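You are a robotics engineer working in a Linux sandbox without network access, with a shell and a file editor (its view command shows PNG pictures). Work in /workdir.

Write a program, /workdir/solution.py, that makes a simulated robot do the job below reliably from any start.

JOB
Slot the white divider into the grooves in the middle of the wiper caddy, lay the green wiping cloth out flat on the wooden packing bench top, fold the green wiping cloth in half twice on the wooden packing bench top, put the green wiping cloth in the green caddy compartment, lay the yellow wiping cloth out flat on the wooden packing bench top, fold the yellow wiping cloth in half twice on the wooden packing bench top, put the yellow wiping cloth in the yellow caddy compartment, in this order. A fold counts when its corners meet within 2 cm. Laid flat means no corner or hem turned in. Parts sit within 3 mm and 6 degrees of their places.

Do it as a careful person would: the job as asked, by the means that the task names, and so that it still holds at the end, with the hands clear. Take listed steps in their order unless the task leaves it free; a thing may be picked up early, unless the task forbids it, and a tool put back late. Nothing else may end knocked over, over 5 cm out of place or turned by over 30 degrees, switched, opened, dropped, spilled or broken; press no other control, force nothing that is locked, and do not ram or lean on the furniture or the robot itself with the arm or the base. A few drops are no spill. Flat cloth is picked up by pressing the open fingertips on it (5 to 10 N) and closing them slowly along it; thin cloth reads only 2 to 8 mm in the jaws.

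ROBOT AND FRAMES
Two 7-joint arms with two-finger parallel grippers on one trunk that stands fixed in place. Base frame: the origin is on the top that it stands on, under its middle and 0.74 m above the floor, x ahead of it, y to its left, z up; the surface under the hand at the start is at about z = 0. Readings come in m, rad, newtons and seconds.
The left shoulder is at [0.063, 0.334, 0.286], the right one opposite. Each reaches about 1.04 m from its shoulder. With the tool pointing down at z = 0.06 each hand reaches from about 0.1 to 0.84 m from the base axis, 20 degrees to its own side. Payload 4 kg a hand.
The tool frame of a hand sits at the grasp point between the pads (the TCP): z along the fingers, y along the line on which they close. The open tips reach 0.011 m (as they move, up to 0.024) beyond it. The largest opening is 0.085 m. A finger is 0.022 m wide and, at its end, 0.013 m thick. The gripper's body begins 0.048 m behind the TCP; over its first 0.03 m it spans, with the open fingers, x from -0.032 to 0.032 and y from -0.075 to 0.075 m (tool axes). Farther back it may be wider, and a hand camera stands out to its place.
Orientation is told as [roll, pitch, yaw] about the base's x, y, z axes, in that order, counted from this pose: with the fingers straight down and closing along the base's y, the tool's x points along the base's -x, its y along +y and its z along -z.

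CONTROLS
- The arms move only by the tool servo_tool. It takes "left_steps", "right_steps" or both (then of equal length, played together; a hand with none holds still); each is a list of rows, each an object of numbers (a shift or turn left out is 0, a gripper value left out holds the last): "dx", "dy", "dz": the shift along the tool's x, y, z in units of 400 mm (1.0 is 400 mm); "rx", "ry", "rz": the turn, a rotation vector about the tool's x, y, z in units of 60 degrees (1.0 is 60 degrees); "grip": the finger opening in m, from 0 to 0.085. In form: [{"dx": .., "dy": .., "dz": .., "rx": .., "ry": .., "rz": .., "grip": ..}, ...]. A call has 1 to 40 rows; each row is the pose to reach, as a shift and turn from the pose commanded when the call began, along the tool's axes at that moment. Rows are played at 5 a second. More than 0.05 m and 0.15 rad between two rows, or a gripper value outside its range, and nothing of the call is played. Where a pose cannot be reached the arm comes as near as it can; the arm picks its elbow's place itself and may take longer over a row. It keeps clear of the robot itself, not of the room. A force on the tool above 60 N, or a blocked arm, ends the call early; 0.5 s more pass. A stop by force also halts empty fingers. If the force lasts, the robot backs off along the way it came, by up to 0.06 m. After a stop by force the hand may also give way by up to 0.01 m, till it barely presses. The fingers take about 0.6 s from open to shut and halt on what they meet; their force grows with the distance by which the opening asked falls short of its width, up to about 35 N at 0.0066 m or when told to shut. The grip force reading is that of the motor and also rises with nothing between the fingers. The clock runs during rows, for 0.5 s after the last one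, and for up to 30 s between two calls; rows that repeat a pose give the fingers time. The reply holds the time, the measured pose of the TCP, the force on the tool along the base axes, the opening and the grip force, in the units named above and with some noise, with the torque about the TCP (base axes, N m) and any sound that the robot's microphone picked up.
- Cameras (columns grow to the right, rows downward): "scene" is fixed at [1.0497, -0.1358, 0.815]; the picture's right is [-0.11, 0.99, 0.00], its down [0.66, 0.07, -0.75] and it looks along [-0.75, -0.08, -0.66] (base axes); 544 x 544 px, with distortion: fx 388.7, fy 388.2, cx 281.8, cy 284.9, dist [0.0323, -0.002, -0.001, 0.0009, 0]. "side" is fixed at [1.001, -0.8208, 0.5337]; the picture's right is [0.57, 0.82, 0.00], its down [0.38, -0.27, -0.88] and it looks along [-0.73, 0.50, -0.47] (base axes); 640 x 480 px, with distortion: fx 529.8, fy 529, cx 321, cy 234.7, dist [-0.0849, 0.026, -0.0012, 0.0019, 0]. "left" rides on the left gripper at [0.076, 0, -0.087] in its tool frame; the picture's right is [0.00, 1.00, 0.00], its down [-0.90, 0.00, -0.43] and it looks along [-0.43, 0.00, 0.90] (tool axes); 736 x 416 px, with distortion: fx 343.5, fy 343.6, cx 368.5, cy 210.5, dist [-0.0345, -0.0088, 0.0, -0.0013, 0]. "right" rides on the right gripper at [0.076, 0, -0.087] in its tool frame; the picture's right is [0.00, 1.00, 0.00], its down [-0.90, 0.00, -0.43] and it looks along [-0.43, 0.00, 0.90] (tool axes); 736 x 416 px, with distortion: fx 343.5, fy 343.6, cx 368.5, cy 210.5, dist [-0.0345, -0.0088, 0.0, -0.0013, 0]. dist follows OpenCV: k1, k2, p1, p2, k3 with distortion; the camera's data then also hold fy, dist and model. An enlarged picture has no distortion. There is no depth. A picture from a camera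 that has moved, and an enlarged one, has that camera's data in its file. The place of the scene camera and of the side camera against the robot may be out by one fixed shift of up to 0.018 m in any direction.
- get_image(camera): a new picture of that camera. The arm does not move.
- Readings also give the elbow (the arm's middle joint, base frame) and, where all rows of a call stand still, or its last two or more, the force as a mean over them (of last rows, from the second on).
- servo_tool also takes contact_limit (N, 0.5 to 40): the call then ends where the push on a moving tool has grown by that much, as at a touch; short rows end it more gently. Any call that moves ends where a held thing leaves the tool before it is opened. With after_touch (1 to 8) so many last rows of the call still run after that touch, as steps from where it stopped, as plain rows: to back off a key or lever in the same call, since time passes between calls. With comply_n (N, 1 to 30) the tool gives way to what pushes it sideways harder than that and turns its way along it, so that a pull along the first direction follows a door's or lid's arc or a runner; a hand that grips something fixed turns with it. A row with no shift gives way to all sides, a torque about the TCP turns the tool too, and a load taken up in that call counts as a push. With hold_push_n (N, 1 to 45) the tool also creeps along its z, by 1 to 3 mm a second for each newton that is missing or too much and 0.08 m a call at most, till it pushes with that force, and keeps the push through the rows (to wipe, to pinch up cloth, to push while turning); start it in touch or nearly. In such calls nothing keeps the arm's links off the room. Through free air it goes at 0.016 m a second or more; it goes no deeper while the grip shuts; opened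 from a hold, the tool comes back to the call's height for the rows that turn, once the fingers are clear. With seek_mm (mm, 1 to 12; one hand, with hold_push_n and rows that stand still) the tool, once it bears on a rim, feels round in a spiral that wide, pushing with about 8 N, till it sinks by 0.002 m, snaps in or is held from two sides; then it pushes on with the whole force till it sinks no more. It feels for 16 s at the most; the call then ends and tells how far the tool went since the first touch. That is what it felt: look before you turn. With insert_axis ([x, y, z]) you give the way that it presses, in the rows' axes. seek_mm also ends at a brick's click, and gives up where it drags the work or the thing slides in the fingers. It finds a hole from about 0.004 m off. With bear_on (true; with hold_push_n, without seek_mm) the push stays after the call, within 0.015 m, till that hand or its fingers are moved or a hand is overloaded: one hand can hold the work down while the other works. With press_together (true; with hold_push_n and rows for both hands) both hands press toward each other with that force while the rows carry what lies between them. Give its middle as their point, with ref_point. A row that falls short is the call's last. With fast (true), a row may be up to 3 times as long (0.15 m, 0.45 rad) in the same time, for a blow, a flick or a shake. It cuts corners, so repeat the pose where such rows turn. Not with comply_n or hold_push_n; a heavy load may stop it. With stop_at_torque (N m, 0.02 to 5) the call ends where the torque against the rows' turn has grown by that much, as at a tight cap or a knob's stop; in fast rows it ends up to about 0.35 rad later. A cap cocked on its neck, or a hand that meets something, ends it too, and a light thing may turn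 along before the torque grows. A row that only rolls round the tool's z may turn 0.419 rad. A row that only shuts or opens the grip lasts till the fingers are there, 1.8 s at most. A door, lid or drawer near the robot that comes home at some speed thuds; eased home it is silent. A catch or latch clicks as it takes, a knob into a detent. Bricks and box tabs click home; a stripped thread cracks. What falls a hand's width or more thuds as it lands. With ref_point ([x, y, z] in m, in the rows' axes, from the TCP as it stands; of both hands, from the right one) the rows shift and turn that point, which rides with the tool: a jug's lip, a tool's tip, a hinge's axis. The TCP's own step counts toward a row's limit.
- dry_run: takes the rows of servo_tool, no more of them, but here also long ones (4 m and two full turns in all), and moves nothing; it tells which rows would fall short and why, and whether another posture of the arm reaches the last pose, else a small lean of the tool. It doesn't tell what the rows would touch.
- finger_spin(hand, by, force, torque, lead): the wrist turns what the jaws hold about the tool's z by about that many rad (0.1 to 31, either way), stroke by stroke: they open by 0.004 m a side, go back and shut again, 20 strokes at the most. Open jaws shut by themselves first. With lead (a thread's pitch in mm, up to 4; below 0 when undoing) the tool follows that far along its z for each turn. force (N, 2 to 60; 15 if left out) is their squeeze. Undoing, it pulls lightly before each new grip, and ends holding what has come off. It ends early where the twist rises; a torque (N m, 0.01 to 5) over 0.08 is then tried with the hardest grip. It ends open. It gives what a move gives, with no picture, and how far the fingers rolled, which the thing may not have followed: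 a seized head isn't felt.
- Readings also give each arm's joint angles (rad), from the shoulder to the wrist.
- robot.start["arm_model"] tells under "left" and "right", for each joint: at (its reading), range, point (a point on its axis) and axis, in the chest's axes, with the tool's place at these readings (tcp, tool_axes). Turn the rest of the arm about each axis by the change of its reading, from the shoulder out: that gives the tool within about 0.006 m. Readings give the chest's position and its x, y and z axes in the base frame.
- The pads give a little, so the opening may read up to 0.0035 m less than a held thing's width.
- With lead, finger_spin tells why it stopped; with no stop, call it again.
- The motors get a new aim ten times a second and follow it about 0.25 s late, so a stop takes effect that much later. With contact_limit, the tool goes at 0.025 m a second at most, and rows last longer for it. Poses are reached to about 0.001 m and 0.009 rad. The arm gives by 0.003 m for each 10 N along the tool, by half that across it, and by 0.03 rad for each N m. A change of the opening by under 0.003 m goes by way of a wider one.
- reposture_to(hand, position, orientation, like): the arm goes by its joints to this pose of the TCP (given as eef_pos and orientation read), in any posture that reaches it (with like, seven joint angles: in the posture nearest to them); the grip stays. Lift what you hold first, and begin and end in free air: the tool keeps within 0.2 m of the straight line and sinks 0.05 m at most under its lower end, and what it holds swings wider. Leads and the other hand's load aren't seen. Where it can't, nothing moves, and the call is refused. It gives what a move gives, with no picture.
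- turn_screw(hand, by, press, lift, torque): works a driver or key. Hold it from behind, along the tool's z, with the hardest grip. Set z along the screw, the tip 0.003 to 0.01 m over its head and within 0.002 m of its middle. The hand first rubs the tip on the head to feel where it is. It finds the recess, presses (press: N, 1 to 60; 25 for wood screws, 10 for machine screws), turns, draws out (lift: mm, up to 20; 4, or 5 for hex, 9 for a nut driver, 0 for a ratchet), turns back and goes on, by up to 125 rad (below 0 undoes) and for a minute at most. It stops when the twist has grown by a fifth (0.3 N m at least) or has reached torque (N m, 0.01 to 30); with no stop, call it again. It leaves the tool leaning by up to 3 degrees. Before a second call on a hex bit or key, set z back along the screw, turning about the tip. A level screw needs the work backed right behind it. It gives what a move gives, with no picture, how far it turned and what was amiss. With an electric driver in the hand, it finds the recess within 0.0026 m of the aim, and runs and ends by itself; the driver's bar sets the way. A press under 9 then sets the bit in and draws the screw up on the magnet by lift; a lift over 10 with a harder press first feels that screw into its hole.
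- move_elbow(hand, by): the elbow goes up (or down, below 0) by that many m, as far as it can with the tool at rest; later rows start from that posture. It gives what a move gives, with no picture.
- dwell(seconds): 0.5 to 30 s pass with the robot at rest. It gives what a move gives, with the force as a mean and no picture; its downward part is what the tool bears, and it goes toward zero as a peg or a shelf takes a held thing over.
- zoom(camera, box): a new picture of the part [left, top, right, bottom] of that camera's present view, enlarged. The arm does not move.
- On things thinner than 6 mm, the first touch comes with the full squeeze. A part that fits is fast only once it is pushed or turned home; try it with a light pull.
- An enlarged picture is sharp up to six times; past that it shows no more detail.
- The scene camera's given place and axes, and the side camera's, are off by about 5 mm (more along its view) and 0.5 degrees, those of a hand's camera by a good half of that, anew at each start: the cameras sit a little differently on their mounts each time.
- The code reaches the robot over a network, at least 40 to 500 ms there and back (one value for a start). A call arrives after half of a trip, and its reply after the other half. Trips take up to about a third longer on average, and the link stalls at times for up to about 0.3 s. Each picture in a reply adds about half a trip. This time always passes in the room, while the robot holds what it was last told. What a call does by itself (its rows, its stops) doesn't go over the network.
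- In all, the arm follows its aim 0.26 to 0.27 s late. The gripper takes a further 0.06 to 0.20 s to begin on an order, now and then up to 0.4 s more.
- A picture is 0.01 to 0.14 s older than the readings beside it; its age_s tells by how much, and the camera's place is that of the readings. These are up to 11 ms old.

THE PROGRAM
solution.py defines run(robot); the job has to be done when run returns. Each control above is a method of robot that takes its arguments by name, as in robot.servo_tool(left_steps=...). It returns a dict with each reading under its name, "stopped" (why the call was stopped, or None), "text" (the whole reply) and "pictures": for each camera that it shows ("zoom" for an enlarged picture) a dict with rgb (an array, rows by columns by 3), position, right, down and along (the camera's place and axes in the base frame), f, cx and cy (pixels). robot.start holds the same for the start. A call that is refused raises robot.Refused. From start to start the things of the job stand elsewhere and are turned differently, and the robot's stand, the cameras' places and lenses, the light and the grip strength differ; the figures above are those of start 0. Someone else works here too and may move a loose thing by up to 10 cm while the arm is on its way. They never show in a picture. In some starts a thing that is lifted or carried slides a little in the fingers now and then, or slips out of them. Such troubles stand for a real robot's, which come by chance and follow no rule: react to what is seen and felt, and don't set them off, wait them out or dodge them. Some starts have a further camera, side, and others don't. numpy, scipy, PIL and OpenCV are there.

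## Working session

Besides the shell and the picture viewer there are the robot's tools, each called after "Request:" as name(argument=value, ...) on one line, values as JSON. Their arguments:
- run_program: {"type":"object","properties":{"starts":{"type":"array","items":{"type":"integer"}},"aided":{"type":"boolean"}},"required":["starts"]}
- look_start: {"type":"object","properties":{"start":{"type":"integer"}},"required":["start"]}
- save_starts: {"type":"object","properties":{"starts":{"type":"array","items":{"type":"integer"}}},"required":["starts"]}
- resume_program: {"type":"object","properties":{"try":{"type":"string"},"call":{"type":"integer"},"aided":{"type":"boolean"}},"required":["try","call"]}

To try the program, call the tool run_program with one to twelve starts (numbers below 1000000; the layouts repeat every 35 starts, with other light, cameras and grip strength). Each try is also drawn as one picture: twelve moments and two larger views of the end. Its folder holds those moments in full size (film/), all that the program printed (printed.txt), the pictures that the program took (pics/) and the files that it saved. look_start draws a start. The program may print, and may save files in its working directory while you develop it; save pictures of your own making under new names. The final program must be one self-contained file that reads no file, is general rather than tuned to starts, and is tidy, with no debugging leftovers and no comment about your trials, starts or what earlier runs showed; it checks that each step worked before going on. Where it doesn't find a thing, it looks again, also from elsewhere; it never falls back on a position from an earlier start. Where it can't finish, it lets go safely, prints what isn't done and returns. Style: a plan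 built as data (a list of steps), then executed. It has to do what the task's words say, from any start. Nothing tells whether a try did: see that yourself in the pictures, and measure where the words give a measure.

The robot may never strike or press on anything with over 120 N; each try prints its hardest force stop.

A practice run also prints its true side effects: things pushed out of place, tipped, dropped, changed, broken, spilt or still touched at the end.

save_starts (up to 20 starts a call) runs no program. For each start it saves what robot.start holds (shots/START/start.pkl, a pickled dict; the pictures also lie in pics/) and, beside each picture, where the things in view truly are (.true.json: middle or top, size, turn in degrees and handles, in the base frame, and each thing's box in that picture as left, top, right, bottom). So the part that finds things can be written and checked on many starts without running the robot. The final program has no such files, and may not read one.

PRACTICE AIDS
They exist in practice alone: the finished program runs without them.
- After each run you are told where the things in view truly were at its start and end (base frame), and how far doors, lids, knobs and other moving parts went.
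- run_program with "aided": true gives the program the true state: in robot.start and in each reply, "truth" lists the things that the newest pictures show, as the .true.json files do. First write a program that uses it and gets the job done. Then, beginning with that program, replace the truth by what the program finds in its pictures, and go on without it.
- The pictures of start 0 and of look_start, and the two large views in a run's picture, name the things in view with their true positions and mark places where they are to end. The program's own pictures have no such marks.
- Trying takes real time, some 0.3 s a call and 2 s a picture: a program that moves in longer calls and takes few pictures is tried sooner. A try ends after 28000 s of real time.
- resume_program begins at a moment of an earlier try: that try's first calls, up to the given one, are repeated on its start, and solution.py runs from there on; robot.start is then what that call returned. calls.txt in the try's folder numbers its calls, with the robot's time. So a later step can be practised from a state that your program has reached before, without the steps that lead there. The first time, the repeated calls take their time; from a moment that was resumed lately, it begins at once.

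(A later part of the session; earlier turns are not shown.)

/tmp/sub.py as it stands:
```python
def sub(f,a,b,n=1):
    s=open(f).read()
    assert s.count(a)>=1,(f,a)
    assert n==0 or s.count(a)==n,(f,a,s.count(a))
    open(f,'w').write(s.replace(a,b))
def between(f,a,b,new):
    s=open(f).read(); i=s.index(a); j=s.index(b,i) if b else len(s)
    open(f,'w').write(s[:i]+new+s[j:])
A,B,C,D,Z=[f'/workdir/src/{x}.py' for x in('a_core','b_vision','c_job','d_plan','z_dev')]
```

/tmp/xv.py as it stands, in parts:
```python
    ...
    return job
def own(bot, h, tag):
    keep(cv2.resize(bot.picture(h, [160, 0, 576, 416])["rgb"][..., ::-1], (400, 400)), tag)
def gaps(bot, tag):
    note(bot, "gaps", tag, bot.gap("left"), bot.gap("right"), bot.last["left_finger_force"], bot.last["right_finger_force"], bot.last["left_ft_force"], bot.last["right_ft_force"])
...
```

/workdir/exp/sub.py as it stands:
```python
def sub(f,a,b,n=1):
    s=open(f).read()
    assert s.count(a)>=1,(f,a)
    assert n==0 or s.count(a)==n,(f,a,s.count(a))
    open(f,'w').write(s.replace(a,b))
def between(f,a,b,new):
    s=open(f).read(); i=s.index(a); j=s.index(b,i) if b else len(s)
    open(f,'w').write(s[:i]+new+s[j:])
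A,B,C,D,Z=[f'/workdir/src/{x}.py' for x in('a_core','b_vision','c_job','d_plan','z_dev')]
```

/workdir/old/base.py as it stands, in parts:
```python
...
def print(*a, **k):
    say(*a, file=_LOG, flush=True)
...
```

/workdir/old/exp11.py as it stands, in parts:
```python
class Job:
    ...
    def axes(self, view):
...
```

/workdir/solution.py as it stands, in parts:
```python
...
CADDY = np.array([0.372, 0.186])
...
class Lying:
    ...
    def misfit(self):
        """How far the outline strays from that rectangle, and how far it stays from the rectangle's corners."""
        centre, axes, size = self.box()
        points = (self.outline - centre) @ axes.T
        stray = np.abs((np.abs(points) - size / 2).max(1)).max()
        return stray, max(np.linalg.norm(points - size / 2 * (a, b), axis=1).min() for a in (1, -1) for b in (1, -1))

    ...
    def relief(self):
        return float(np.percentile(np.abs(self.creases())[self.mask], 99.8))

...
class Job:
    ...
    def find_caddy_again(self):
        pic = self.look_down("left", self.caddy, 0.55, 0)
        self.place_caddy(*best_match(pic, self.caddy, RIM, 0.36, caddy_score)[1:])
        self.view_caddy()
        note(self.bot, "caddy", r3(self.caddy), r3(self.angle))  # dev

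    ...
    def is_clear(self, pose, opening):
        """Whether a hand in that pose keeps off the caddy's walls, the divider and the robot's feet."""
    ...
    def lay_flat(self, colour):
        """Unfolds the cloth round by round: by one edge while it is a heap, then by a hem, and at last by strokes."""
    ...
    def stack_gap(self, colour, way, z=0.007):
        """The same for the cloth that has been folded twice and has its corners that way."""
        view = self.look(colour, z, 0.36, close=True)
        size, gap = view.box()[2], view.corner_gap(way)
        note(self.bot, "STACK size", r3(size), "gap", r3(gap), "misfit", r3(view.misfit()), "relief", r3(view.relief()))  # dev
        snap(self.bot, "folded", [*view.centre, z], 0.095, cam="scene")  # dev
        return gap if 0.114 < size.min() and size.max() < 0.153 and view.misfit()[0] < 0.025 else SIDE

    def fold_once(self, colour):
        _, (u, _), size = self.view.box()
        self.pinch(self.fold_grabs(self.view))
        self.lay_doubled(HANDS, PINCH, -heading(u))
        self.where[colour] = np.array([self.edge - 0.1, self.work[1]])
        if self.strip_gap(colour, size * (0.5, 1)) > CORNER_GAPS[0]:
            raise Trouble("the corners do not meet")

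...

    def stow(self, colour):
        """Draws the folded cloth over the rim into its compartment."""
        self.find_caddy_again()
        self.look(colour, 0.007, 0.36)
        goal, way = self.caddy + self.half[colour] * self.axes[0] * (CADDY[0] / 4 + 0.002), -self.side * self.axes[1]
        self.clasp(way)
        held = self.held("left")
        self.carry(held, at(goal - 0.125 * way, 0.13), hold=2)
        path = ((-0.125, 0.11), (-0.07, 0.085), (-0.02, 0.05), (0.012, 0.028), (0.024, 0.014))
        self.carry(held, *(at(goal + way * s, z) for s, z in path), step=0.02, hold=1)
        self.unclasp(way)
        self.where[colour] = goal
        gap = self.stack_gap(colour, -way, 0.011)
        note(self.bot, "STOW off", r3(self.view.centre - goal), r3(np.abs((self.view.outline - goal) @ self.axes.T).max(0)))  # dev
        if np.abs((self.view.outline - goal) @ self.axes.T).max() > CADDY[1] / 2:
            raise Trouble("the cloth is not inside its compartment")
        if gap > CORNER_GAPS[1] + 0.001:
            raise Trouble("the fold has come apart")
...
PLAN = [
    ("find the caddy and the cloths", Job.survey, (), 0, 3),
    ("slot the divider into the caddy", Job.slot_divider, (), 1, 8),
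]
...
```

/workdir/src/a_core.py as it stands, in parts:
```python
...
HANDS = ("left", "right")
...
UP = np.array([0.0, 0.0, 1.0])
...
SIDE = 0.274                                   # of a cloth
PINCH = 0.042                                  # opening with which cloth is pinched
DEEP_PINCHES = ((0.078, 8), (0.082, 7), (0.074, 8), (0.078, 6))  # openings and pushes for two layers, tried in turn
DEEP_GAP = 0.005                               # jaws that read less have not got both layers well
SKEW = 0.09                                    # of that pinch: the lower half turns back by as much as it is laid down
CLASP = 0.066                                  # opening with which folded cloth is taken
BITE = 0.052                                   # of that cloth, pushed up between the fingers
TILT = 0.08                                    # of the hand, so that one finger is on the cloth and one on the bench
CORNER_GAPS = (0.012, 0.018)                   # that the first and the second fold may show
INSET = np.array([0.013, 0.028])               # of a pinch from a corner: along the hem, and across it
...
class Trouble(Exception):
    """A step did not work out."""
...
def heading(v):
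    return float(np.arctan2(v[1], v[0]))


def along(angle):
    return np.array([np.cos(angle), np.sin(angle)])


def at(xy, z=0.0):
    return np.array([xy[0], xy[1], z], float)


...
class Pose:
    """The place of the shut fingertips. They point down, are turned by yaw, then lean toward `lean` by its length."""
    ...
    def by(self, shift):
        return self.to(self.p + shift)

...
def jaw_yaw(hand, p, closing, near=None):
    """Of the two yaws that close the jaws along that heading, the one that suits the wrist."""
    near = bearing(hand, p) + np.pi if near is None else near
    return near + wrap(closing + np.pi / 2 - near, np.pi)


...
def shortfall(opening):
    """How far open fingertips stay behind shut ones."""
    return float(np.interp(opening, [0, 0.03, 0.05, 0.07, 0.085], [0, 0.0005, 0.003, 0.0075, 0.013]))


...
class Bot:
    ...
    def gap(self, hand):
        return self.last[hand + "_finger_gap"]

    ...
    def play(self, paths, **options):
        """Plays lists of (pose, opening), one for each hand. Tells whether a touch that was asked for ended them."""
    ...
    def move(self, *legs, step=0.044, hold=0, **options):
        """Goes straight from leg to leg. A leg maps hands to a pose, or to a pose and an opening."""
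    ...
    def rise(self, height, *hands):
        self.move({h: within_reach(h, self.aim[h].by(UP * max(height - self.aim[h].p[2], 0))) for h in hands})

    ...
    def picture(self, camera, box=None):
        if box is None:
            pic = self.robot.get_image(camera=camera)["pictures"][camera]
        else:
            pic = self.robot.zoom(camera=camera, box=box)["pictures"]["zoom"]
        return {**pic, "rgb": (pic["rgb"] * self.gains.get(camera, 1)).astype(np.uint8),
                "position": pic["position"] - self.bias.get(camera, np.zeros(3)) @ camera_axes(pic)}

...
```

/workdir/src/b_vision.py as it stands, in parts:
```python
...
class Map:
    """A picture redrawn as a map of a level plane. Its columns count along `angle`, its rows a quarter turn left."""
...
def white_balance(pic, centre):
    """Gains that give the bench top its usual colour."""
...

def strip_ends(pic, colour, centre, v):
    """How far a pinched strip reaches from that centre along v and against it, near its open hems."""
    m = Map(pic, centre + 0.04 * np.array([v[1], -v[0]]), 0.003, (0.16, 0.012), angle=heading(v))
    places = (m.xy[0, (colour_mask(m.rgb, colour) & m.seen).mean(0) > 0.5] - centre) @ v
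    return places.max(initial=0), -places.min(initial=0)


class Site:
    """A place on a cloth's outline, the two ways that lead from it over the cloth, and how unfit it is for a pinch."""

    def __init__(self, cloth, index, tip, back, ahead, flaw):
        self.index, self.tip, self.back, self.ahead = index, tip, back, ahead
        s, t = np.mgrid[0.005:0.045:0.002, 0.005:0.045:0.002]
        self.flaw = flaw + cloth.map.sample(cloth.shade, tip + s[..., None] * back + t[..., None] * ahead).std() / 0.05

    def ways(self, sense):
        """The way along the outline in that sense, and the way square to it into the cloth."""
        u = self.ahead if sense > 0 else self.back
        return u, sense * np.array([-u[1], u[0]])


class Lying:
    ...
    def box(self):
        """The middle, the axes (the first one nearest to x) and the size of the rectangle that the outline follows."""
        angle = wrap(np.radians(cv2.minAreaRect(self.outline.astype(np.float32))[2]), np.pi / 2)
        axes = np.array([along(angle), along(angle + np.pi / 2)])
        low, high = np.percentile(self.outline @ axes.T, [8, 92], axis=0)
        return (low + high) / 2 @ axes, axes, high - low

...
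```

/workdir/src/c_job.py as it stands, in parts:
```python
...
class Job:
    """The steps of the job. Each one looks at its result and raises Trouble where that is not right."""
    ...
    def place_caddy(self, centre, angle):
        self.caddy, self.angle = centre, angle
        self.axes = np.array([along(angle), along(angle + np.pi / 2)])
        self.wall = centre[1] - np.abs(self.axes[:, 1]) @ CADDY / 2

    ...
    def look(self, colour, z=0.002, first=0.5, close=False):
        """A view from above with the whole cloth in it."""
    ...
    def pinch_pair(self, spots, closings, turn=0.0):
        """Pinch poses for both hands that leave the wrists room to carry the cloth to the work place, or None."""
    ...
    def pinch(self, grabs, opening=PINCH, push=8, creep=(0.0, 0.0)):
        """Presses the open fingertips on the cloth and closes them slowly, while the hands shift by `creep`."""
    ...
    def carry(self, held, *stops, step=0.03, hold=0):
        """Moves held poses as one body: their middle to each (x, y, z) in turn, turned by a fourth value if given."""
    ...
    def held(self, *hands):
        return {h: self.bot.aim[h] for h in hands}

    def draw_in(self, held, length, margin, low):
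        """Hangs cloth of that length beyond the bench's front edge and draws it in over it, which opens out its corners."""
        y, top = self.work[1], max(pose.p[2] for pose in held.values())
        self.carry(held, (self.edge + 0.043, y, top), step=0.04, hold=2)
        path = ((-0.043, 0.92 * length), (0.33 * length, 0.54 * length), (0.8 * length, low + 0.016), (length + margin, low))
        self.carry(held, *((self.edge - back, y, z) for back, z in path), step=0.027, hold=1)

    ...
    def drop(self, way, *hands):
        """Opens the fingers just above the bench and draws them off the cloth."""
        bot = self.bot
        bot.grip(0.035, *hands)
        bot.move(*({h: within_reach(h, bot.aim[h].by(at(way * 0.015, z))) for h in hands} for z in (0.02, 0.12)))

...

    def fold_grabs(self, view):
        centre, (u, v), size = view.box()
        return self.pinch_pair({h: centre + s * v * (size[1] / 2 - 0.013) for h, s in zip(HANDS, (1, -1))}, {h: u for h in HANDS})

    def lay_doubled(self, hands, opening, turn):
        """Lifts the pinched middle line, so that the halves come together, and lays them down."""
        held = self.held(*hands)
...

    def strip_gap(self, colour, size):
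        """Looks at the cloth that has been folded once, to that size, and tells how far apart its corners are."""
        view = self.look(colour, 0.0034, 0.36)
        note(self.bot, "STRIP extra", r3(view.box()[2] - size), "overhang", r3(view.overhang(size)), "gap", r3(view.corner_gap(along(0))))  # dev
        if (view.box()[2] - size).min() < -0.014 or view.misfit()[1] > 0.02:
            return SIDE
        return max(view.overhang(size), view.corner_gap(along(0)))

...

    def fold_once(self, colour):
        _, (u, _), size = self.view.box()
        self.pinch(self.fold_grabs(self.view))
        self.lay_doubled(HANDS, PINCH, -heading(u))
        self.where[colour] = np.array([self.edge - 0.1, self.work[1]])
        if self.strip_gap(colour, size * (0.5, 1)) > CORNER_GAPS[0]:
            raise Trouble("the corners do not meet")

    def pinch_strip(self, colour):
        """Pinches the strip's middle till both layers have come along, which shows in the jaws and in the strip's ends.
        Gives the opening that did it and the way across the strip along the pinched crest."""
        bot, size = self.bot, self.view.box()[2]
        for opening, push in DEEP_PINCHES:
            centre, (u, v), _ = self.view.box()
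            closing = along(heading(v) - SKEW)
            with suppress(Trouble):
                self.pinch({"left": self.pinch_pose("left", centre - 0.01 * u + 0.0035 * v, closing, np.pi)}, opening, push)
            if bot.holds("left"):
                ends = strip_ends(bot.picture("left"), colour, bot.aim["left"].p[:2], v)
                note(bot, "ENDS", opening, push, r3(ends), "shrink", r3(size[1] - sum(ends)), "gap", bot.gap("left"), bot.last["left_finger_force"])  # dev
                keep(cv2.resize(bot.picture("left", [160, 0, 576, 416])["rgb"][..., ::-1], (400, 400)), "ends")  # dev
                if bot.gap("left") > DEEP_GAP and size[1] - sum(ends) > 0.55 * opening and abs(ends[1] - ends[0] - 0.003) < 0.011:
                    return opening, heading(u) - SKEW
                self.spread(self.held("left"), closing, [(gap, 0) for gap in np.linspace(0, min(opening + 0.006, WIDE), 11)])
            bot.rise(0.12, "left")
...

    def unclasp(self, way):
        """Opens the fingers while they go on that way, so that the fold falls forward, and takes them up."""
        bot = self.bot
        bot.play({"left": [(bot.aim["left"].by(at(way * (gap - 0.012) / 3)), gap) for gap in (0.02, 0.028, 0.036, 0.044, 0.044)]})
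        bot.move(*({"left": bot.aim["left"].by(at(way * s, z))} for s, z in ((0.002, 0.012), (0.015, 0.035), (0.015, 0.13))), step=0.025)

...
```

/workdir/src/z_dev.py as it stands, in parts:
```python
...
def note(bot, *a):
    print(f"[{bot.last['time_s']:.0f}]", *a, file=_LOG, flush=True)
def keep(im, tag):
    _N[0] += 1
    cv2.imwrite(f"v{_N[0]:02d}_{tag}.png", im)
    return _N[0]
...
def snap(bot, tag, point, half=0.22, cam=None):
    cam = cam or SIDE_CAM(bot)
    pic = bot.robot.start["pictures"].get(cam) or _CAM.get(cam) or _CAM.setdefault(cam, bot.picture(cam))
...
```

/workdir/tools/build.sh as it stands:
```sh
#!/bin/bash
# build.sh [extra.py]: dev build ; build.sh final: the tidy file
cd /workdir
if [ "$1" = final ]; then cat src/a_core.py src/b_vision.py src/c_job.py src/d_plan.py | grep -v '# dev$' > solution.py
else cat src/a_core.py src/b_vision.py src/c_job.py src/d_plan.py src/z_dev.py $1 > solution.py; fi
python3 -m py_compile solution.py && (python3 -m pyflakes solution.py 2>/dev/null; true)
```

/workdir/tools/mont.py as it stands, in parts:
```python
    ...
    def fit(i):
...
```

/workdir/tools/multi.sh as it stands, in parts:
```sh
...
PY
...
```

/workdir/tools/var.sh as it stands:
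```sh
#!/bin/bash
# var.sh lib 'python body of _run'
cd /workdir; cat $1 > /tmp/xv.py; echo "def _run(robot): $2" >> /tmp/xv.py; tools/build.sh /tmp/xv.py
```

View /workdir/view/a.png

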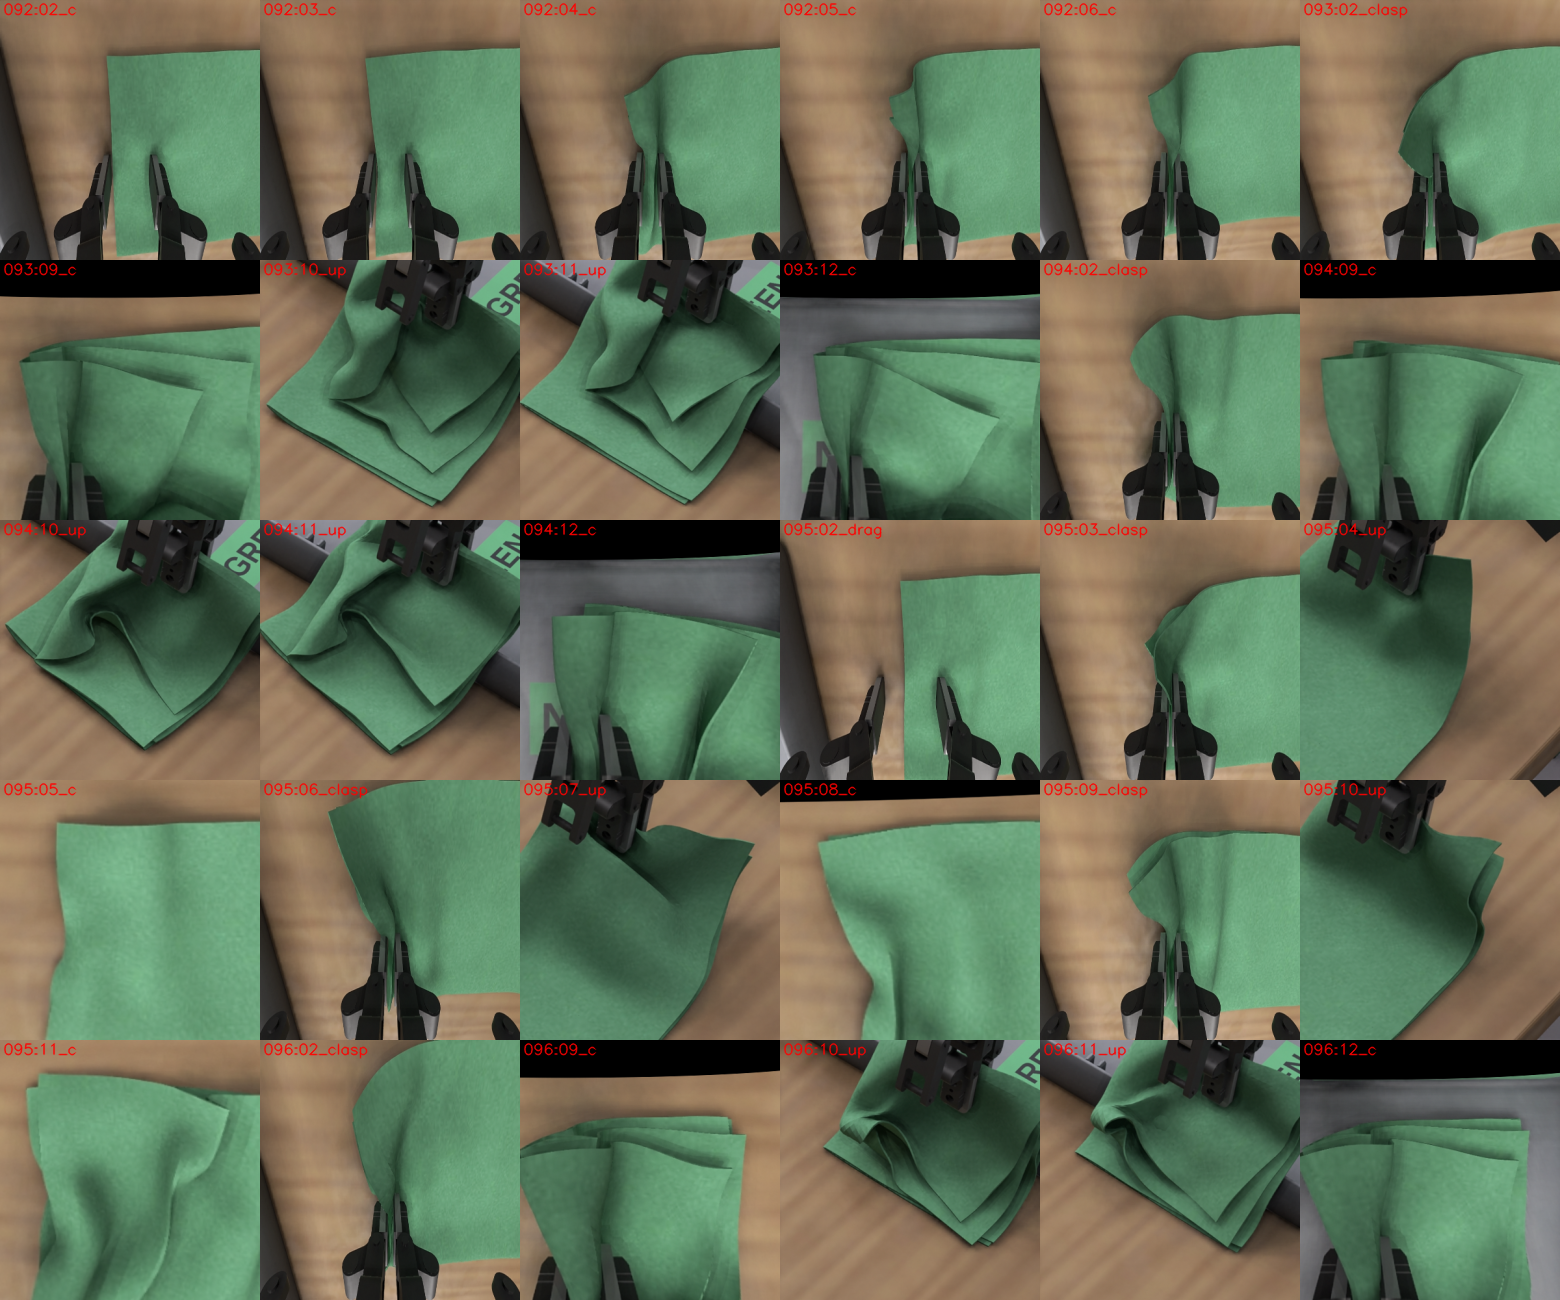

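```bash
cd /workdir; cp -r src old/src_0030; cat > /tmp/e.py <<'EOF'
exec(open('/tmp/sub.py').read())
between(A,'DEEP_PINCHES =','CORNER_GAPS','''END_CLASP = (0.04, 0.052)                      # cloth pushed up between the fingers, and the hand's tilt: at a strip's end
FOLD_CLASP = (0.06, 0.064)                     # the same at the last fold of a stack
''')
between(B,'def strip_ends','class Site','')
sub(C,'''    def draw_in(self, held, length, margin, low):''','''    def draw_in(self, held, length, margin, low, aside=0.0):''')
sub(C,'y, top = self.work[1], max','y, top = self.work[1] + aside, max')
between(C,'    def fold_grabs(','    def strip_gap(','''    def fold_grabs(self, view):
        centre, (u, v), size = view.box()
        line = along(heading(v) - self.side * SKEW)
        return self.pinch_pair({h: centre + s * line * (size[1] / 2 - 0.013) for h, s in zip(HANDS, (1, -1))}, {h: u for h in HANDS})

''')
between(C,'    def fold_once(','    def unclasp(','''    def fold_once(self, colour):
        """Lifts the cloth by its middle line, so that the halves come together, and lays them down."""
        centre, (u, _), size = self.view.box()
        self.pinch(self.fold_grabs(self.view))
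        self.carry(self.held(*HANDS), (*centre, 0.125), (*centre, 0.14, self.side * SKEW - heading(u)), step=0.025)
        self.draw_in(self.held(*HANDS), (SIDE - PINCH) / 2, 0.035, 0.012, 0.027 * self.side)
        self.drop(-along(0), *HANDS)
        self.where[colour] = np.array([self.edge - 0.1, self.work[1] + 0.027 * self.side])
        if self.strip_gap(colour, size * (0.5, 1)) > CORNER_GAPS[0]:
            raise Trouble("the corners do not meet")

    def clasp(self, rim, inward, bite, tilt):
        """Pins folded cloth with one finger, pushes its rim up against it with the other one, and lifts it a little."""
        bot, opening = self.bot, bite + 0.013
        spot = rim + inward * (bite - opening / 2)
        self.pinch({"left": Pose(at(spot, 0.002), jaw_yaw("left", spot, heading(inward), np.pi), tilt * inward)}, opening, creep=0.42 * opening * inward)
        own(bot, "left", "clasp")  # dev
        bot.move({"left": bot.aim["left"].by(0.01 * UP)}, hold=2)
        note(bot, "clasped", bot.gap("left"), bot.last["left_finger_force"])  # dev

    def fold_again(self, colour):
        pass

''')
sub(A,'CORNER_GAPS =','SKEW = 0.0\nCORNER_GAPS =')
open(Z,'a').write('''def own(bot, h, tag):
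    keep(cv2.resize(bot.picture(h, [160, 0, 576, 416])["rgb"][..., ::-1], (400, 400)), tag)
''')
EOF
python3 /tmp/e.py
cat > /tmp/xh.py <<'EOF'
def setup(robot, caddy=(0.345, 0.315), work=(0.4, 0.04), side=-1, edge=0.552, where=None):
    job = Job(robot); job.place_caddy(np.array(caddy), 0.0); job.edge = edge; job.work = np.array(work); job.side = side
    job.half = {"green": 1, "yellow": -1}
    for h in HANDS:
        job.bot.gains[h] = white_balance(job.bot.picture(h), job.bot.aim[h].p[:2] * (0.8, 0.5))
    job.where["green"] = job.work if where is None else np.array(where)
    return job
def gaps(bot, tag):
    note(bot, "gaps", tag, bot.gap("left"), bot.last["left_finger_force"])
def cview(bot, xy, z=0.006, tag="c", half=0.07):
    m = Map(bot.picture("left"), xy, z, half, half / 200)
    keep(np.ascontiguousarray(m.rgb[..., ::-1].transpose(1, 0, 2)[::-1, ::-1]), tag)
def strip(robot, skew):
    global SKEW
    SKEW = skew
    job = setup(robot); job.look("green")
    with suppress(Trouble): job.fold_once("green")
    return job
def tries(job, trials):
    bot = job.bot
    centre, (u, v), size = job.view.box()
    for k in trials:
        k = dict(k); note(bot, "gaps TRIAL", k)
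        way = k.pop("sense", 1) * job.side * v; bite = k.pop("bite", 0.04); opening = bite + 0.013
        rim = centre - way * size[1] / 2 + k.pop("du", 0) * u
        snap(bot, "end", [*(rim + 0.045 * u), 0.002], 0.035, cam="scene")
        with suppress(Trouble):
            job.clasp(rim, way, bite, k.pop("tilt", 0.052))
        p = bot.aim["left"]; g0 = bot.gap("left"); gaps(bot, "off")
        snap(bot, "up", p.p + (0.03, 0, 0.01), 0.07, cam="scene")
        bot.play({"left": [(Pose(at(p.p[:2] - way * (gap - g0) * 0.42, 0.002 - shortfall(gap)), p.yaw, way * 0.02), gap if gap > g0 else 0) for gap in (g0, *np.linspace(0.012, opening, 8), opening)]})
        bot.rise(0.07, "left")
        cview(bot, centre - way * 0.1 + (0.02, 0), 0.002)
EOF
tools/var.sh /tmp/xh.py 'tries(strip(robot, 0.02), [{}, {"sense": -1}])'
```

```text
(no output)
```

Request:
resume_program(try="048_start8", call=43)

```text
start 8: the program ran to its end; ended at 124 s after 7 calls; force stops 0; side effects: wc green is still touched; picture: runs/098_start8/film.png
truly, at the start (base frame, m): white divider middle [0.415, 0.525, 0.018], turned 48.0 degrees; green wiping cloth middle [0.404, -0.317, 0.016]; wooden packing bench top top [0.17, 0.175, 0.0], turned -90.0 degrees; green caddy compartment top [0.44, 0.315, 0.004], turned 90.0 degrees; yellow wiping cloth middle [0.132, -0.185, 0.021]; yellow caddy compartment top [0.25, 0.315, 0.004], turned 90.0 degrees; wiper caddy middle [0.345, 0.315, 0.02], turned 90.0 degrees
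truly, at the end (base frame, m): white divider middle [0.415, 0.525, 0.018], turned 48.0 degrees; green wiping cloth middle [0.397, 0.044, 0.002]; wooden packing bench top top [0.17, 0.175, 0.0], turned -90.0 degrees; green caddy compartment top [0.44, 0.315, 0.004], turned 90.0 degrees; yellow wiping cloth middle [0.132, -0.185, 0.021]; yellow caddy compartment top [0.25, 0.315, 0.004], turned 90.0 degrees; wiper caddy middle [0.345, 0.315, 0.02], turned 90.0 degrees; white crossbar middle [0.402, 0.185, -0.199], turned 93.0 degrees; white crossbar middle [0.402, 0.237, -0.199], turned 86.0 degrees; loose chain link middle [0.403, 0.0, -0.193], turned 94.0 degrees; white crossbar middle [0.402, 0.289, -0.199], turned 90.0 degrees; white crossbar middle [0.402, 0.341, -0.199], turned 93.0 degrees; chain kit board middle [0.31, 0.315, -0.215], turned 90.0 degrees; white crossbar middle [0.402, 0.393, -0.199], turned 86.0 degrees; white crossbar middle [0.402, 0.445, -0.199], turned 90.0 degrees
EXC NameError("name 'CLASP' is not defined")
```

```bash
cd /workdir; cat runs/098_start8/log.txt | cut -c1-170; tools/multi.sh '098' 300 5 '.*' >/dev/null
```

```text
[109] look 1 g area 0.964 at [0.401, 0.045] flaws [0.7, 1.6, 1.8, 2.3] hems [1.9] box [0.269, 0.273] misfit [0.017, 0.007] relief 0.26
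ine 1230, in run
    _run(robot)
    ~~~~^^^^^^^
  File "solution.py", line 1278, in _run
    def _run(robot): tries(strip(robot, 0.02), [{}, {"sense": -1}])
                           ~~~~~^^^^^^^^^^^^^
  File "solution.py", line 1261, in strip
    with suppress(Trouble): job.fold_once("green")
                            ~~~~~~~~~~~~~^^^^^^^^^
  File "solution.py", line 1109, in fold_once
    self.pinch(self.fold_grabs(self.view))
    ~~~~~~~~~~^^^^^^^^^^^^^^^^^^^^^^^^^^^^
  File "solution.py", line 867, in pinch
    note(bot, "closed", [(r3(cross(bot.aim[h].R[:2, 1], np.array(bot.last[h + "_moment"][:2]))), bot.last[h + "_ft_force"][2]) for h in grabs]) if opening > CLASP else 0 
                                                                                                                                                             ^^^^^
NameError: name 'CLASP' is not defined
```

View /workdir/view/a.png

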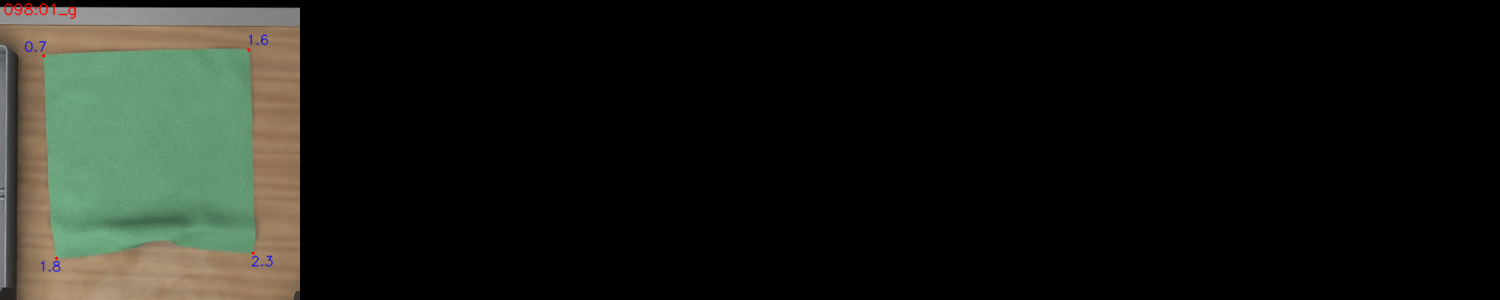

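```bash
cd /workdir; sed -i '/note(bot, "closed"/d' src/c_job.py; sed -i 's/job = setup(robot); job.look("green")$/job = setup(robot); job.lay_flat("green")/' /tmp/xh.py; tools/var.sh /tmp/xh.py 'tries(strip(robot, 0.02), [{}, {"sense": -1}])'
```

```text
(no output)
```

Request:
resume_program(try="048_start8", call=43)

```text
start 8: the program ran to its end; ended at 178 s after 43 calls; force stops 0; side effects: none; picture: runs/099_start8/film.png
truly, at the start (base frame, m): white divider middle [0.415, 0.525, 0.018], turned 48.0 degrees; green wiping cloth middle [0.404, -0.317, 0.016]; wooden packing bench top top [0.17, 0.175, 0.0], turned -90.0 degrees; green caddy compartment top [0.44, 0.315, 0.004], turned 90.0 degrees; yellow wiping cloth middle [0.132, -0.185, 0.021]; yellow caddy compartment top [0.25, 0.315, 0.004], turned 90.0 degrees; wiper caddy middle [0.345, 0.315, 0.02], turned 90.0 degrees
truly, at the end (base frame, m): white divider middle [0.415, 0.525, 0.018], turned 48.0 degrees; green wiping cloth middle [0.453, 0.014, 0.003]; wooden packing bench top top [0.17, 0.175, 0.0], turned -90.0 degrees; green caddy compartment top [0.44, 0.315, 0.004], turned 90.0 degrees; yellow wiping cloth middle [0.132, -0.185, 0.021]; yellow caddy compartment top [0.25, 0.315, 0.004], turned 90.0 degrees; loose chain link middle [0.403, 0.0, -0.193], turned 94.0 degrees; white crossbar middle [0.402, 0.185, -0.199], turned 93.0 degrees; wiper caddy middle [0.345, 0.315, 0.02], turned 90.0 degrees
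truly, parts that move: blue sample box left side turns from 90 (shut) to 0 (open) degrees: 0 at the start, 0 to 0 on the way, 0 at the end
```

```bash
cd /workdir; cat runs/099_start8/log.txt | cut -c1-170; tools/multi.sh '099' 300 5 '.*' >/dev/null
```

```text
[109] look 1 g area 0.963 at [0.401, 0.046] flaws [0.8, 1.7, 1.7, 2.4] hems [2.0] box [0.27, 0.273] misfit [0.017, 0.006] relief 0.25
[109] IRON right [-0.999, -0.043] 0.08
[116] spread [(-0.01, 6.2)]
[121] look 2 g area 0.986 at [0.354, 0.049] flaws [0.8, 1.4, 1.4, 1.7] hems [1.9] box [0.272, 0.272] misfit [0.003, 0.004] relief 0.07
[121] FLAT
[133] pinch [('l', [0.336, 0.171, 0.002], [-0.0, 0.0], 0.0023), ('r', [0.372, -0.071, 0.002], [-0.0, 0.0], 0.0022)]
[148] look 3 g area 0.501 at [0.452, 0.014] flaws [0.5, 0.8, 1.1, 1.6] hems [1.4] box [0.137, 0.273] misfit [0.002, 0.004] relief 0.05
[148] STRIP extra [0.001, 0.002] overhang 0.001 gap 0.0
[148] gaps TRIAL {}
[159] pinch [('l', [0.453, 0.115, 0.002], [-0.0, -0.052], 0.0044)]
[160] clasped 0.0044 32.4
[160] gaps off 0.0044 32.4
[164] gaps TRIAL {'sense': -1}
[173] pinch [('l', [0.45, -0.09, 0.002], [0.0, 0.052], 0.004)]
[174] clasped 0.004 10.3
[174] gaps off 0.004 10.3
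```

View /workdir/view/a.png

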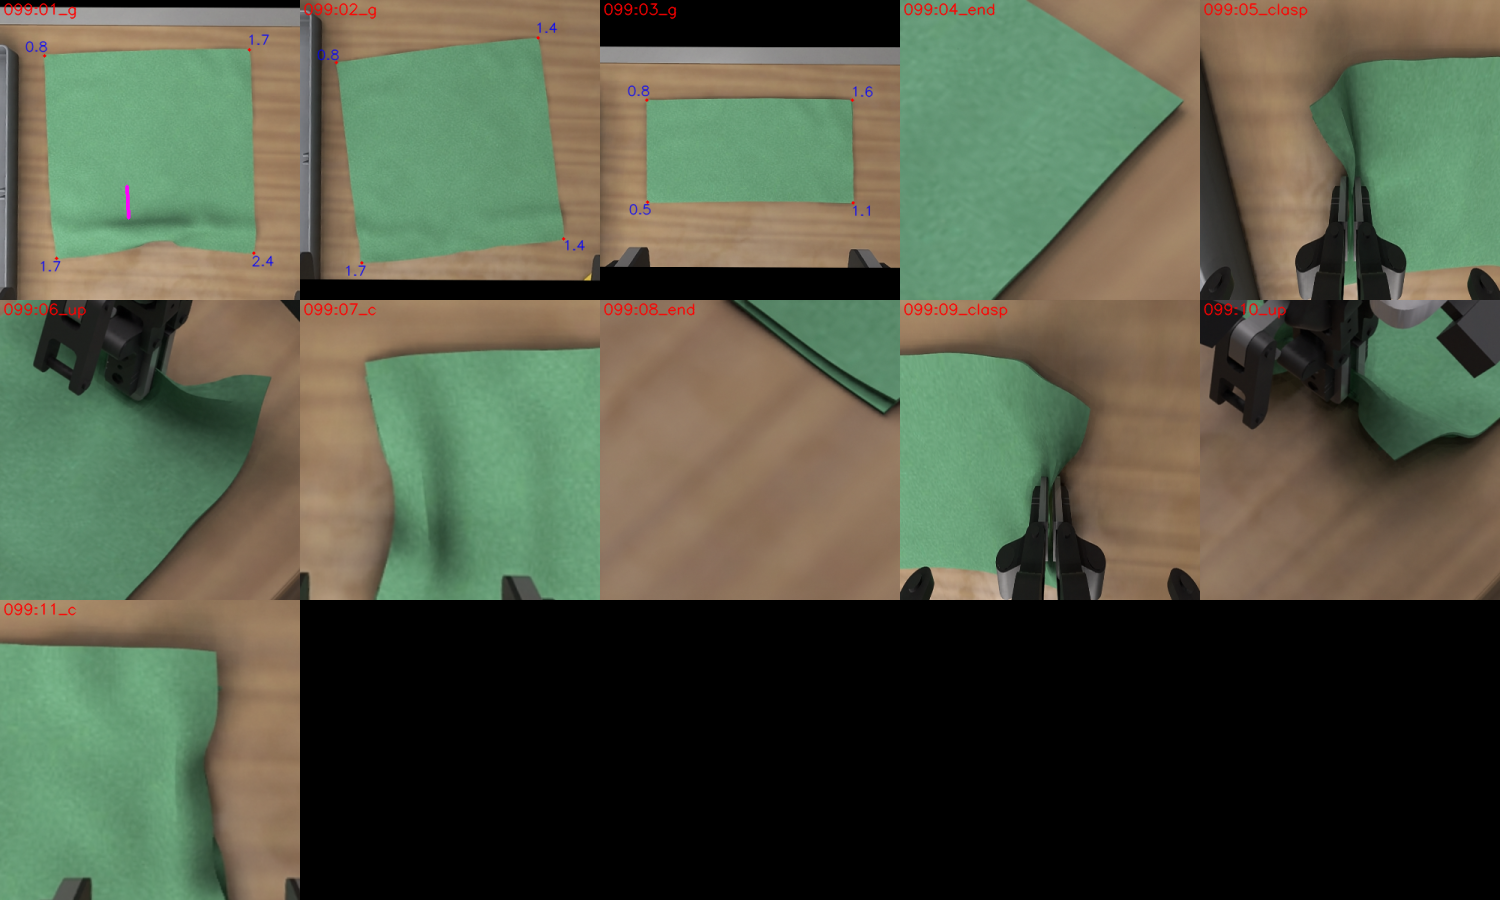

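```bash
cd /workdir; cat > /tmp/e.py <<'EOF'
exec(open('/tmp/sub.py').read())
between(A,'END_CLASP =','CORNER_GAPS','''END_BITES = (0.04, 0.037, 0.043, 0.04)         # of a strip's end, pushed up between the fingers: tried in turn
FOLD_BITE = 0.06                               # the same at the last fold of a stack
BOTH_LAYERS = 0.0037                           # jaws that read less have not got both layers of the strip doubled
''')
sub(C,'''        centre, (u, v), size = view.box()
        line = along(heading(v) - self.side * SKEW)
        return self.pinch_pair({h: centre + s * line *''','''        centre, (u, v), size = view.box()
        return self.pinch_pair({h: centre + s * v *''')
sub(C,'self.side * SKEW - heading(u)','-heading(u)')
between(C,'    def clasp(','    def unclasp(','''    def clasp(self, rim, inward, bite, tilt):
        """Pins folded cloth with one finger and pushes its rim up against it with the other one, which the tilt keeps on the bench."""
        opening = bite + 0.013
        spot = rim + inward * (bite - opening / 2)
        grab = Pose(at(spot, 0.002), jaw_yaw("left", spot, heading(inward), np.pi), tilt * inward)
        if not self.is_clear(grab, opening):
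            raise Trouble("the cloth lies too near the caddy")
        self.pinch({"left": grab}, opening, creep=0.42 * opening * inward)
        own(self.bot, "left", "clasp")  # dev
        self.bot.move({"left": self.bot.aim["left"].by(0.01 * UP)}, hold=2)
        note(self.bot, "clasped", bite, self.bot.gap("left"), self.bot.last["left_finger_force"])  # dev

    def arc(self, middle, way, path):
        """Carries the clasped cloth through points that are given by their distance from `middle` along `way`, and their height."""
        self.carry(self.held("left"), *(at(middle + way * s, z) for s, z in path), step=0.02, hold=1)

    def lift_end(self, colour):
        """Lifts the strip's end that is next to the caddy, and tries again till both layers come along.
        Gives the strip's middle, the way to its other end and the distance of the fingers from the middle."""
        bot, length = self.bot, self.view.box()[2][1]
        for bite in END_BITES:
            centre, (_, v), size = self.view.box()
            way, reach = self.side * v, length / 2 - bite
            middle = centre + way * (size[1] - length) / 2
            self.clasp(middle - way * length / 2, way, bite, 0.052)
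            self.arc(middle, way, [(-reach, 0.015), (-0.75 * reach, 0.05)])
            note(bot, "lifted", bot.gap("left"), bot.last["left_finger_force"])  # dev
            raw(bot, "left", "lift", middle, way, reach, colour); snap(bot, "up", bot.aim["left"].p + (0.03, 0, -0.02), 0.09, cam="scene")  # dev
            if bot.gap("left") > BOTH_LAYERS:
                return middle, way, reach
            self.arc(middle, way, [(-reach, 0.015), (-reach - 0.004, 0.004)])
            low = bot.aim["left"]
            bot.play({"left": [(low.by(at(-way * 0.42 * gap, -0.002 - shortfall(gap))), gap) for gap in np.linspace(0.012, bite + 0.013, 8)]})
            bot.rise(0.12, "left")
            if self.strip_gap(colour, np.array([SIDE / 2, length])) > CORNER_GAPS[0] + 0.003:
                break
        raise Trouble("the two layers did not come up together")

    def fold_again(self, colour):
        """Turns one end of the strip over onto the other. The fingers open as they go on, and lay the clasped part down ahead."""
        bot = self.bot
        middle, way, reach = self.lift_end(colour)
        path = ((-0.35, 0.085), (0.1, 0.095), (0.55, 0.065), (0.92, 0.03), (1.02, 0.012))
        self.arc(middle, way, [(s * reach, z) for s, z in path])
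        note(bot, "placed", bot.gap("left"), bot.last["left_finger_force"])  # dev
        bot.play({"left": [(bot.aim["left"].by(at(way * (gap - 0.006) / 2)), gap) for gap in (0.014, 0.022, 0.03, 0.03)]})
        bot.move(*({"left": bot.aim["left"].by(at(way * s, z))} for s, z in ((0.012, 0.006), (0.035, 0.016), (0.04, 0.12))), step=0.02)
        self.where[colour] = middle + way * SIDE / 4
        if self.stack_gap(colour, way) > CORNER_GAPS[1]:
            raise Trouble("the corners do not meet")

''')
between(C,'    def stow(','        self.unclasp(way)\n        self.where','''    def stow(self, colour):
        """Draws the folded cloth by its last fold over the rim into its compartment."""
        self.find_caddy_again()
        centre, (_, v), size = self.look(colour, 0.007, 0.36).box()
        goal, way = self.caddy + self.half[colour] * self.axes[0] * (CADDY[0] / 4 + 0.002), -self.side * self.axes[1]
        self.clasp(centre - self.side * v * size[1] / 2, self.side * v, FOLD_BITE, 0.064)
        self.carry(self.held("left"), (*(goal - 0.19 * way), 0.018, heading(self.axes[1]) - heading(v)), step=0.02)
        self.arc(goal, way, [(-0.15, 0.035), (-0.115, 0.06), (-0.07, 0.06), (-0.023, 0.04), (0.012, 0.025), (0.027, 0.014)])
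        note(self.bot, "inside", self.bot.gap("left"), self.bot.last["left_finger_force"])  # dev
''')
sub(C,'and view.misfit()[0] < 0.025 else SIDE','and view.misfit()[0] < 0.025 and view.relief() < 0.5 else SIDE')
open(Z,'a').write('''def raw(bot, h, tag, *extra):
    import pickle
    pic = bot.picture(h)
    n = keep(cv2.resize(pic["rgb"][:, 160:576, ::-1], (400, 400)), tag)
    pickle.dump(({**pic, "rgb": cv2.imencode(".jpg", pic["rgb"], [1, 96])[1]}, bot.aim[h].p, bot.gap(h), *extra), open(f"r{n:02d}.pkl", "wb"))
''')
EOF
python3 /tmp/e.py; cat > /tmp/x3.py <<'EOF'
# dev limits
for k in range(2, 10): PLAN[k] = PLAN[k][:4] + (min(PLAN[k][4], 1) if k not in (2, 6) else 0,)
ROUNDS = 16
_look = Job.look
def _limited(self, *a, **k):
    if self.bot.last["time_s"] > LIMIT: raise SystemError("dev time limit")
    return _look(self, *a, **k)
Job.look = _limited
LIMIT = 900
EOF
cat >> /tmp/xh.py <<'EOF'
def go(robot):
    job = setup(robot); job.lay_flat("green"); job.fold_once("green"); job.fold_again("green"); job.half["green"] = -1; job.stow("green")
EOF
tools/var.sh /tmp/xh.py 'go(robot)'; python3 - <<'EOF'
import ast,builtins
src=open('/workdir/solution.py').read(); t=ast.parse(src)
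defs=set(dir(builtins))
for n in ast.walk(t):
    if isinstance(n,(ast.FunctionDef,ast.ClassDef)): defs.add(n.name)
    elif isinstance(n,ast.Name) and not isinstance(n.ctx,ast.Load): defs.add(n.id)
    elif isinstance(n,ast.arg): defs.add(n.arg)
    elif isinstance(n,ast.alias): defs.add(n.asname or n.name)
    elif isinstance(n,ast.ExceptHandler): defs.add(n.name)
print({n.id for n in ast.walk(t) if isinstance(n,ast.Name)}-defs)
EOF
cat > tools/names.py <<'EOF'
import ast,builtins
src=open('/workdir/solution.py').read(); t=ast.parse(src)
defs=set()
for n in ast.walk(t):
    if isinstance(n,(ast.FunctionDef,ast.ClassDef)): defs.add(n.name)
    elif isinstance(n,ast.Name) and not isinstance(n.ctx,ast.Load): defs.add(n.id)
    elif isinstance(n,ast.arg): defs.add(n.arg)
    elif isinstance(n,ast.alias): defs.add(n.asname or n.name)
    elif isinstance(n,ast.ExceptHandler): defs.add(n.name)
used={n.id for n in ast.walk(t) if isinstance(n,ast.Name) and isinstance(n.ctx,ast.Load)}
attrs={n.attr for n in ast.walk(t) if isinstance(n,ast.Attribute) and isinstance(n.ctx,ast.Load)}
stored={n.attr for n in ast.walk(t) if isinstance(n,ast.Attribute) and not isinstance(n.ctx,ast.Load)}
own={n.attr for n in ast.walk(t) if isinstance(n,ast.Attribute) and isinstance(n.value,ast.Name) and n.value.id in('self','bot','job','view','Job')}
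print('undefined',used-defs-set(dir(builtins)), own-defs-stored)
import sys
if len(sys.argv)>1: print('unused',defs-used-attrs, stored-attrs)
EOF
echo 'python3 tools/names.py $([ "$1" = final ] && echo u)' >> tools/build.sh; tools/var.sh /tmp/xh.py 'go(robot)'
```

```text
set()
undefined set() set()
```

Request:
resume_program(try="048_start8", call=43)

```text
start 8: the program ran to its end; ended at 215 s after 63 calls; force stops 0; side effects: none; picture: runs/100_start8/film.png
truly, at the start (base frame, m): white divider middle [0.415, 0.525, 0.018], turned 48.0 degrees; green wiping cloth middle [0.404, -0.317, 0.016]; wooden packing bench top top [0.17, 0.175, 0.0], turned -90.0 degrees; green caddy compartment top [0.44, 0.315, 0.004], turned 90.0 degrees; yellow wiping cloth middle [0.132, -0.185, 0.021]; yellow caddy compartment top [0.25, 0.315, 0.004], turned 90.0 degrees; wiper caddy middle [0.345, 0.315, 0.02], turned 90.0 degrees
truly, at the end (base frame, m): white divider middle [0.415, 0.525, 0.018], turned 48.0 degrees; green wiping cloth middle [0.442, 0.025, 0.003]; wooden packing bench top top [0.17, 0.175, 0.0], turned -90.0 degrees; green caddy compartment top [0.44, 0.315, 0.004], turned 90.0 degrees; yellow wiping cloth middle [0.132, -0.185, 0.021]; yellow caddy compartment top [0.25, 0.315, 0.004], turned 90.0 degrees; wiper caddy middle [0.345, 0.315, 0.02], turned 90.0 degrees
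truly, parts that move: blue sample box left side turns from 90 (shut) to 0 (open) degrees: 0 at the start, 0 to 0 on the way, 0 at the end
EXC Trouble('the two layers did not come up together')
```

```bash
cd /workdir; cat runs/100_start8/log.txt | cut -c1-170; tools/multi.sh '100' 300 5 '.*' >/dev/null
```

```text
[109] look 1 g area 0.963 at [0.401, 0.046] flaws [0.8, 1.5, 1.6, 2.4] hems [1.9] box [0.27, 0.273] misfit [0.017, 0.006] relief 0.25
[109] IRON right [-0.999, -0.033] 0.08
[116] spread [(-0.01, 6.8)]
[121] look 2 g area 0.993 at [0.367, 0.042] flaws [0.6, 1.4, 1.5, 1.9] hems [1.8] box [0.274, 0.272] misfit [0.005, 0.005] relief 0.07
[121] FLAT
[133] pinch [('l', [0.369, 0.166, 0.002], [-0.0, 0.0], 0.0024), ('r', [0.367, -0.08, 0.002], [-0.0, 0.0], 0.0021)]
[147] look 3 g area 0.505 at [0.448, 0.014] flaws [0.8, 2.0, 2.2, 2.4] hems [2.0] box [0.138, 0.274] misfit [0.004, 0.005] relief 0.09
[147] STRIP extra [0.001, 0.002] overhang 0.002 gap 0.006
[158] pinch [('l', [0.449, 0.116, 0.002], [0.0, -0.052], 0.0036)]
[159] clasped 0.04 0.0027 32.3
[160] lifted 0.0027 32.6
[169] look 7 g area 0.479 at [0.442, 0.019] flaws [1.1, 2.1, 5.4, 5.5] hems [3.7] box [0.137, 0.264] misfit [0.009, 0.01] relief 0.49
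[169] STRIP extra [0.0, -0.01] overhang 0.0 gap 0.013
[179] pinch [('l', [0.443, 0.129, 0.002], [-0.0, -0.052], 0.0055)]
[181] clasped 0.037 0.0024 33.1
[182] lifted 0.0024 32.3
[191] look 11 g area 0.476 at [0.441, 0.022] flaws [1.1, 2.0, 3.7, 5.2] hems [3.7] box [0.136, 0.263] misfit [0.006, 0.006] relief 0.30
[191] STRIP extra [-0.001, -0.011] overhang 0.0 gap 0.008
[202] pinch [('l', [0.441, 0.129, 0.003], [-0.001, -0.052], 0.007)]
[204] clasped 0.043 0.0023 32.8
[206] lifted 0.0023 33.3
[215] look 15 g area 0.470 at [0.441, 0.021] flaws [1.4, 1.9, 3.9, 5.8] hems [4.4] box [0.137, 0.257] misfit [0.011, 0.01] relief 0.54
[215] STRIP extra [-0.0, -0.017] overhang 0.0 gap 0.02
Traceback (most recent call last):
  File "solution.py", line 1266, in run
    _run(robot)
    ~~~~^^^^^^^
  File "solution.py", line 1321, in _run
    def _run(robot): go(robot)
                     ~~^^^^^^^
  File "solution.py", line 1320, in go
    job = setup(robot); job.lay_flat("green"); job.fold_once("green"); job.fold_again("green"); job.half["green"] = -1; job.stow("green")
                                                                       ~~~~~~~~~~~~~~^^^^^^^^^
  File "solution.py", line 1156, in fold_again
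    middle, way, reach = self.lift_end(colour)
                         ~~~~~~~~~~~~~^^^^^^^^
  File "solution.py", line 1151, in lift_end
    raise Trouble("the two layers did not come up together")
<run_path>.Trouble: the two layers did not come up together
```

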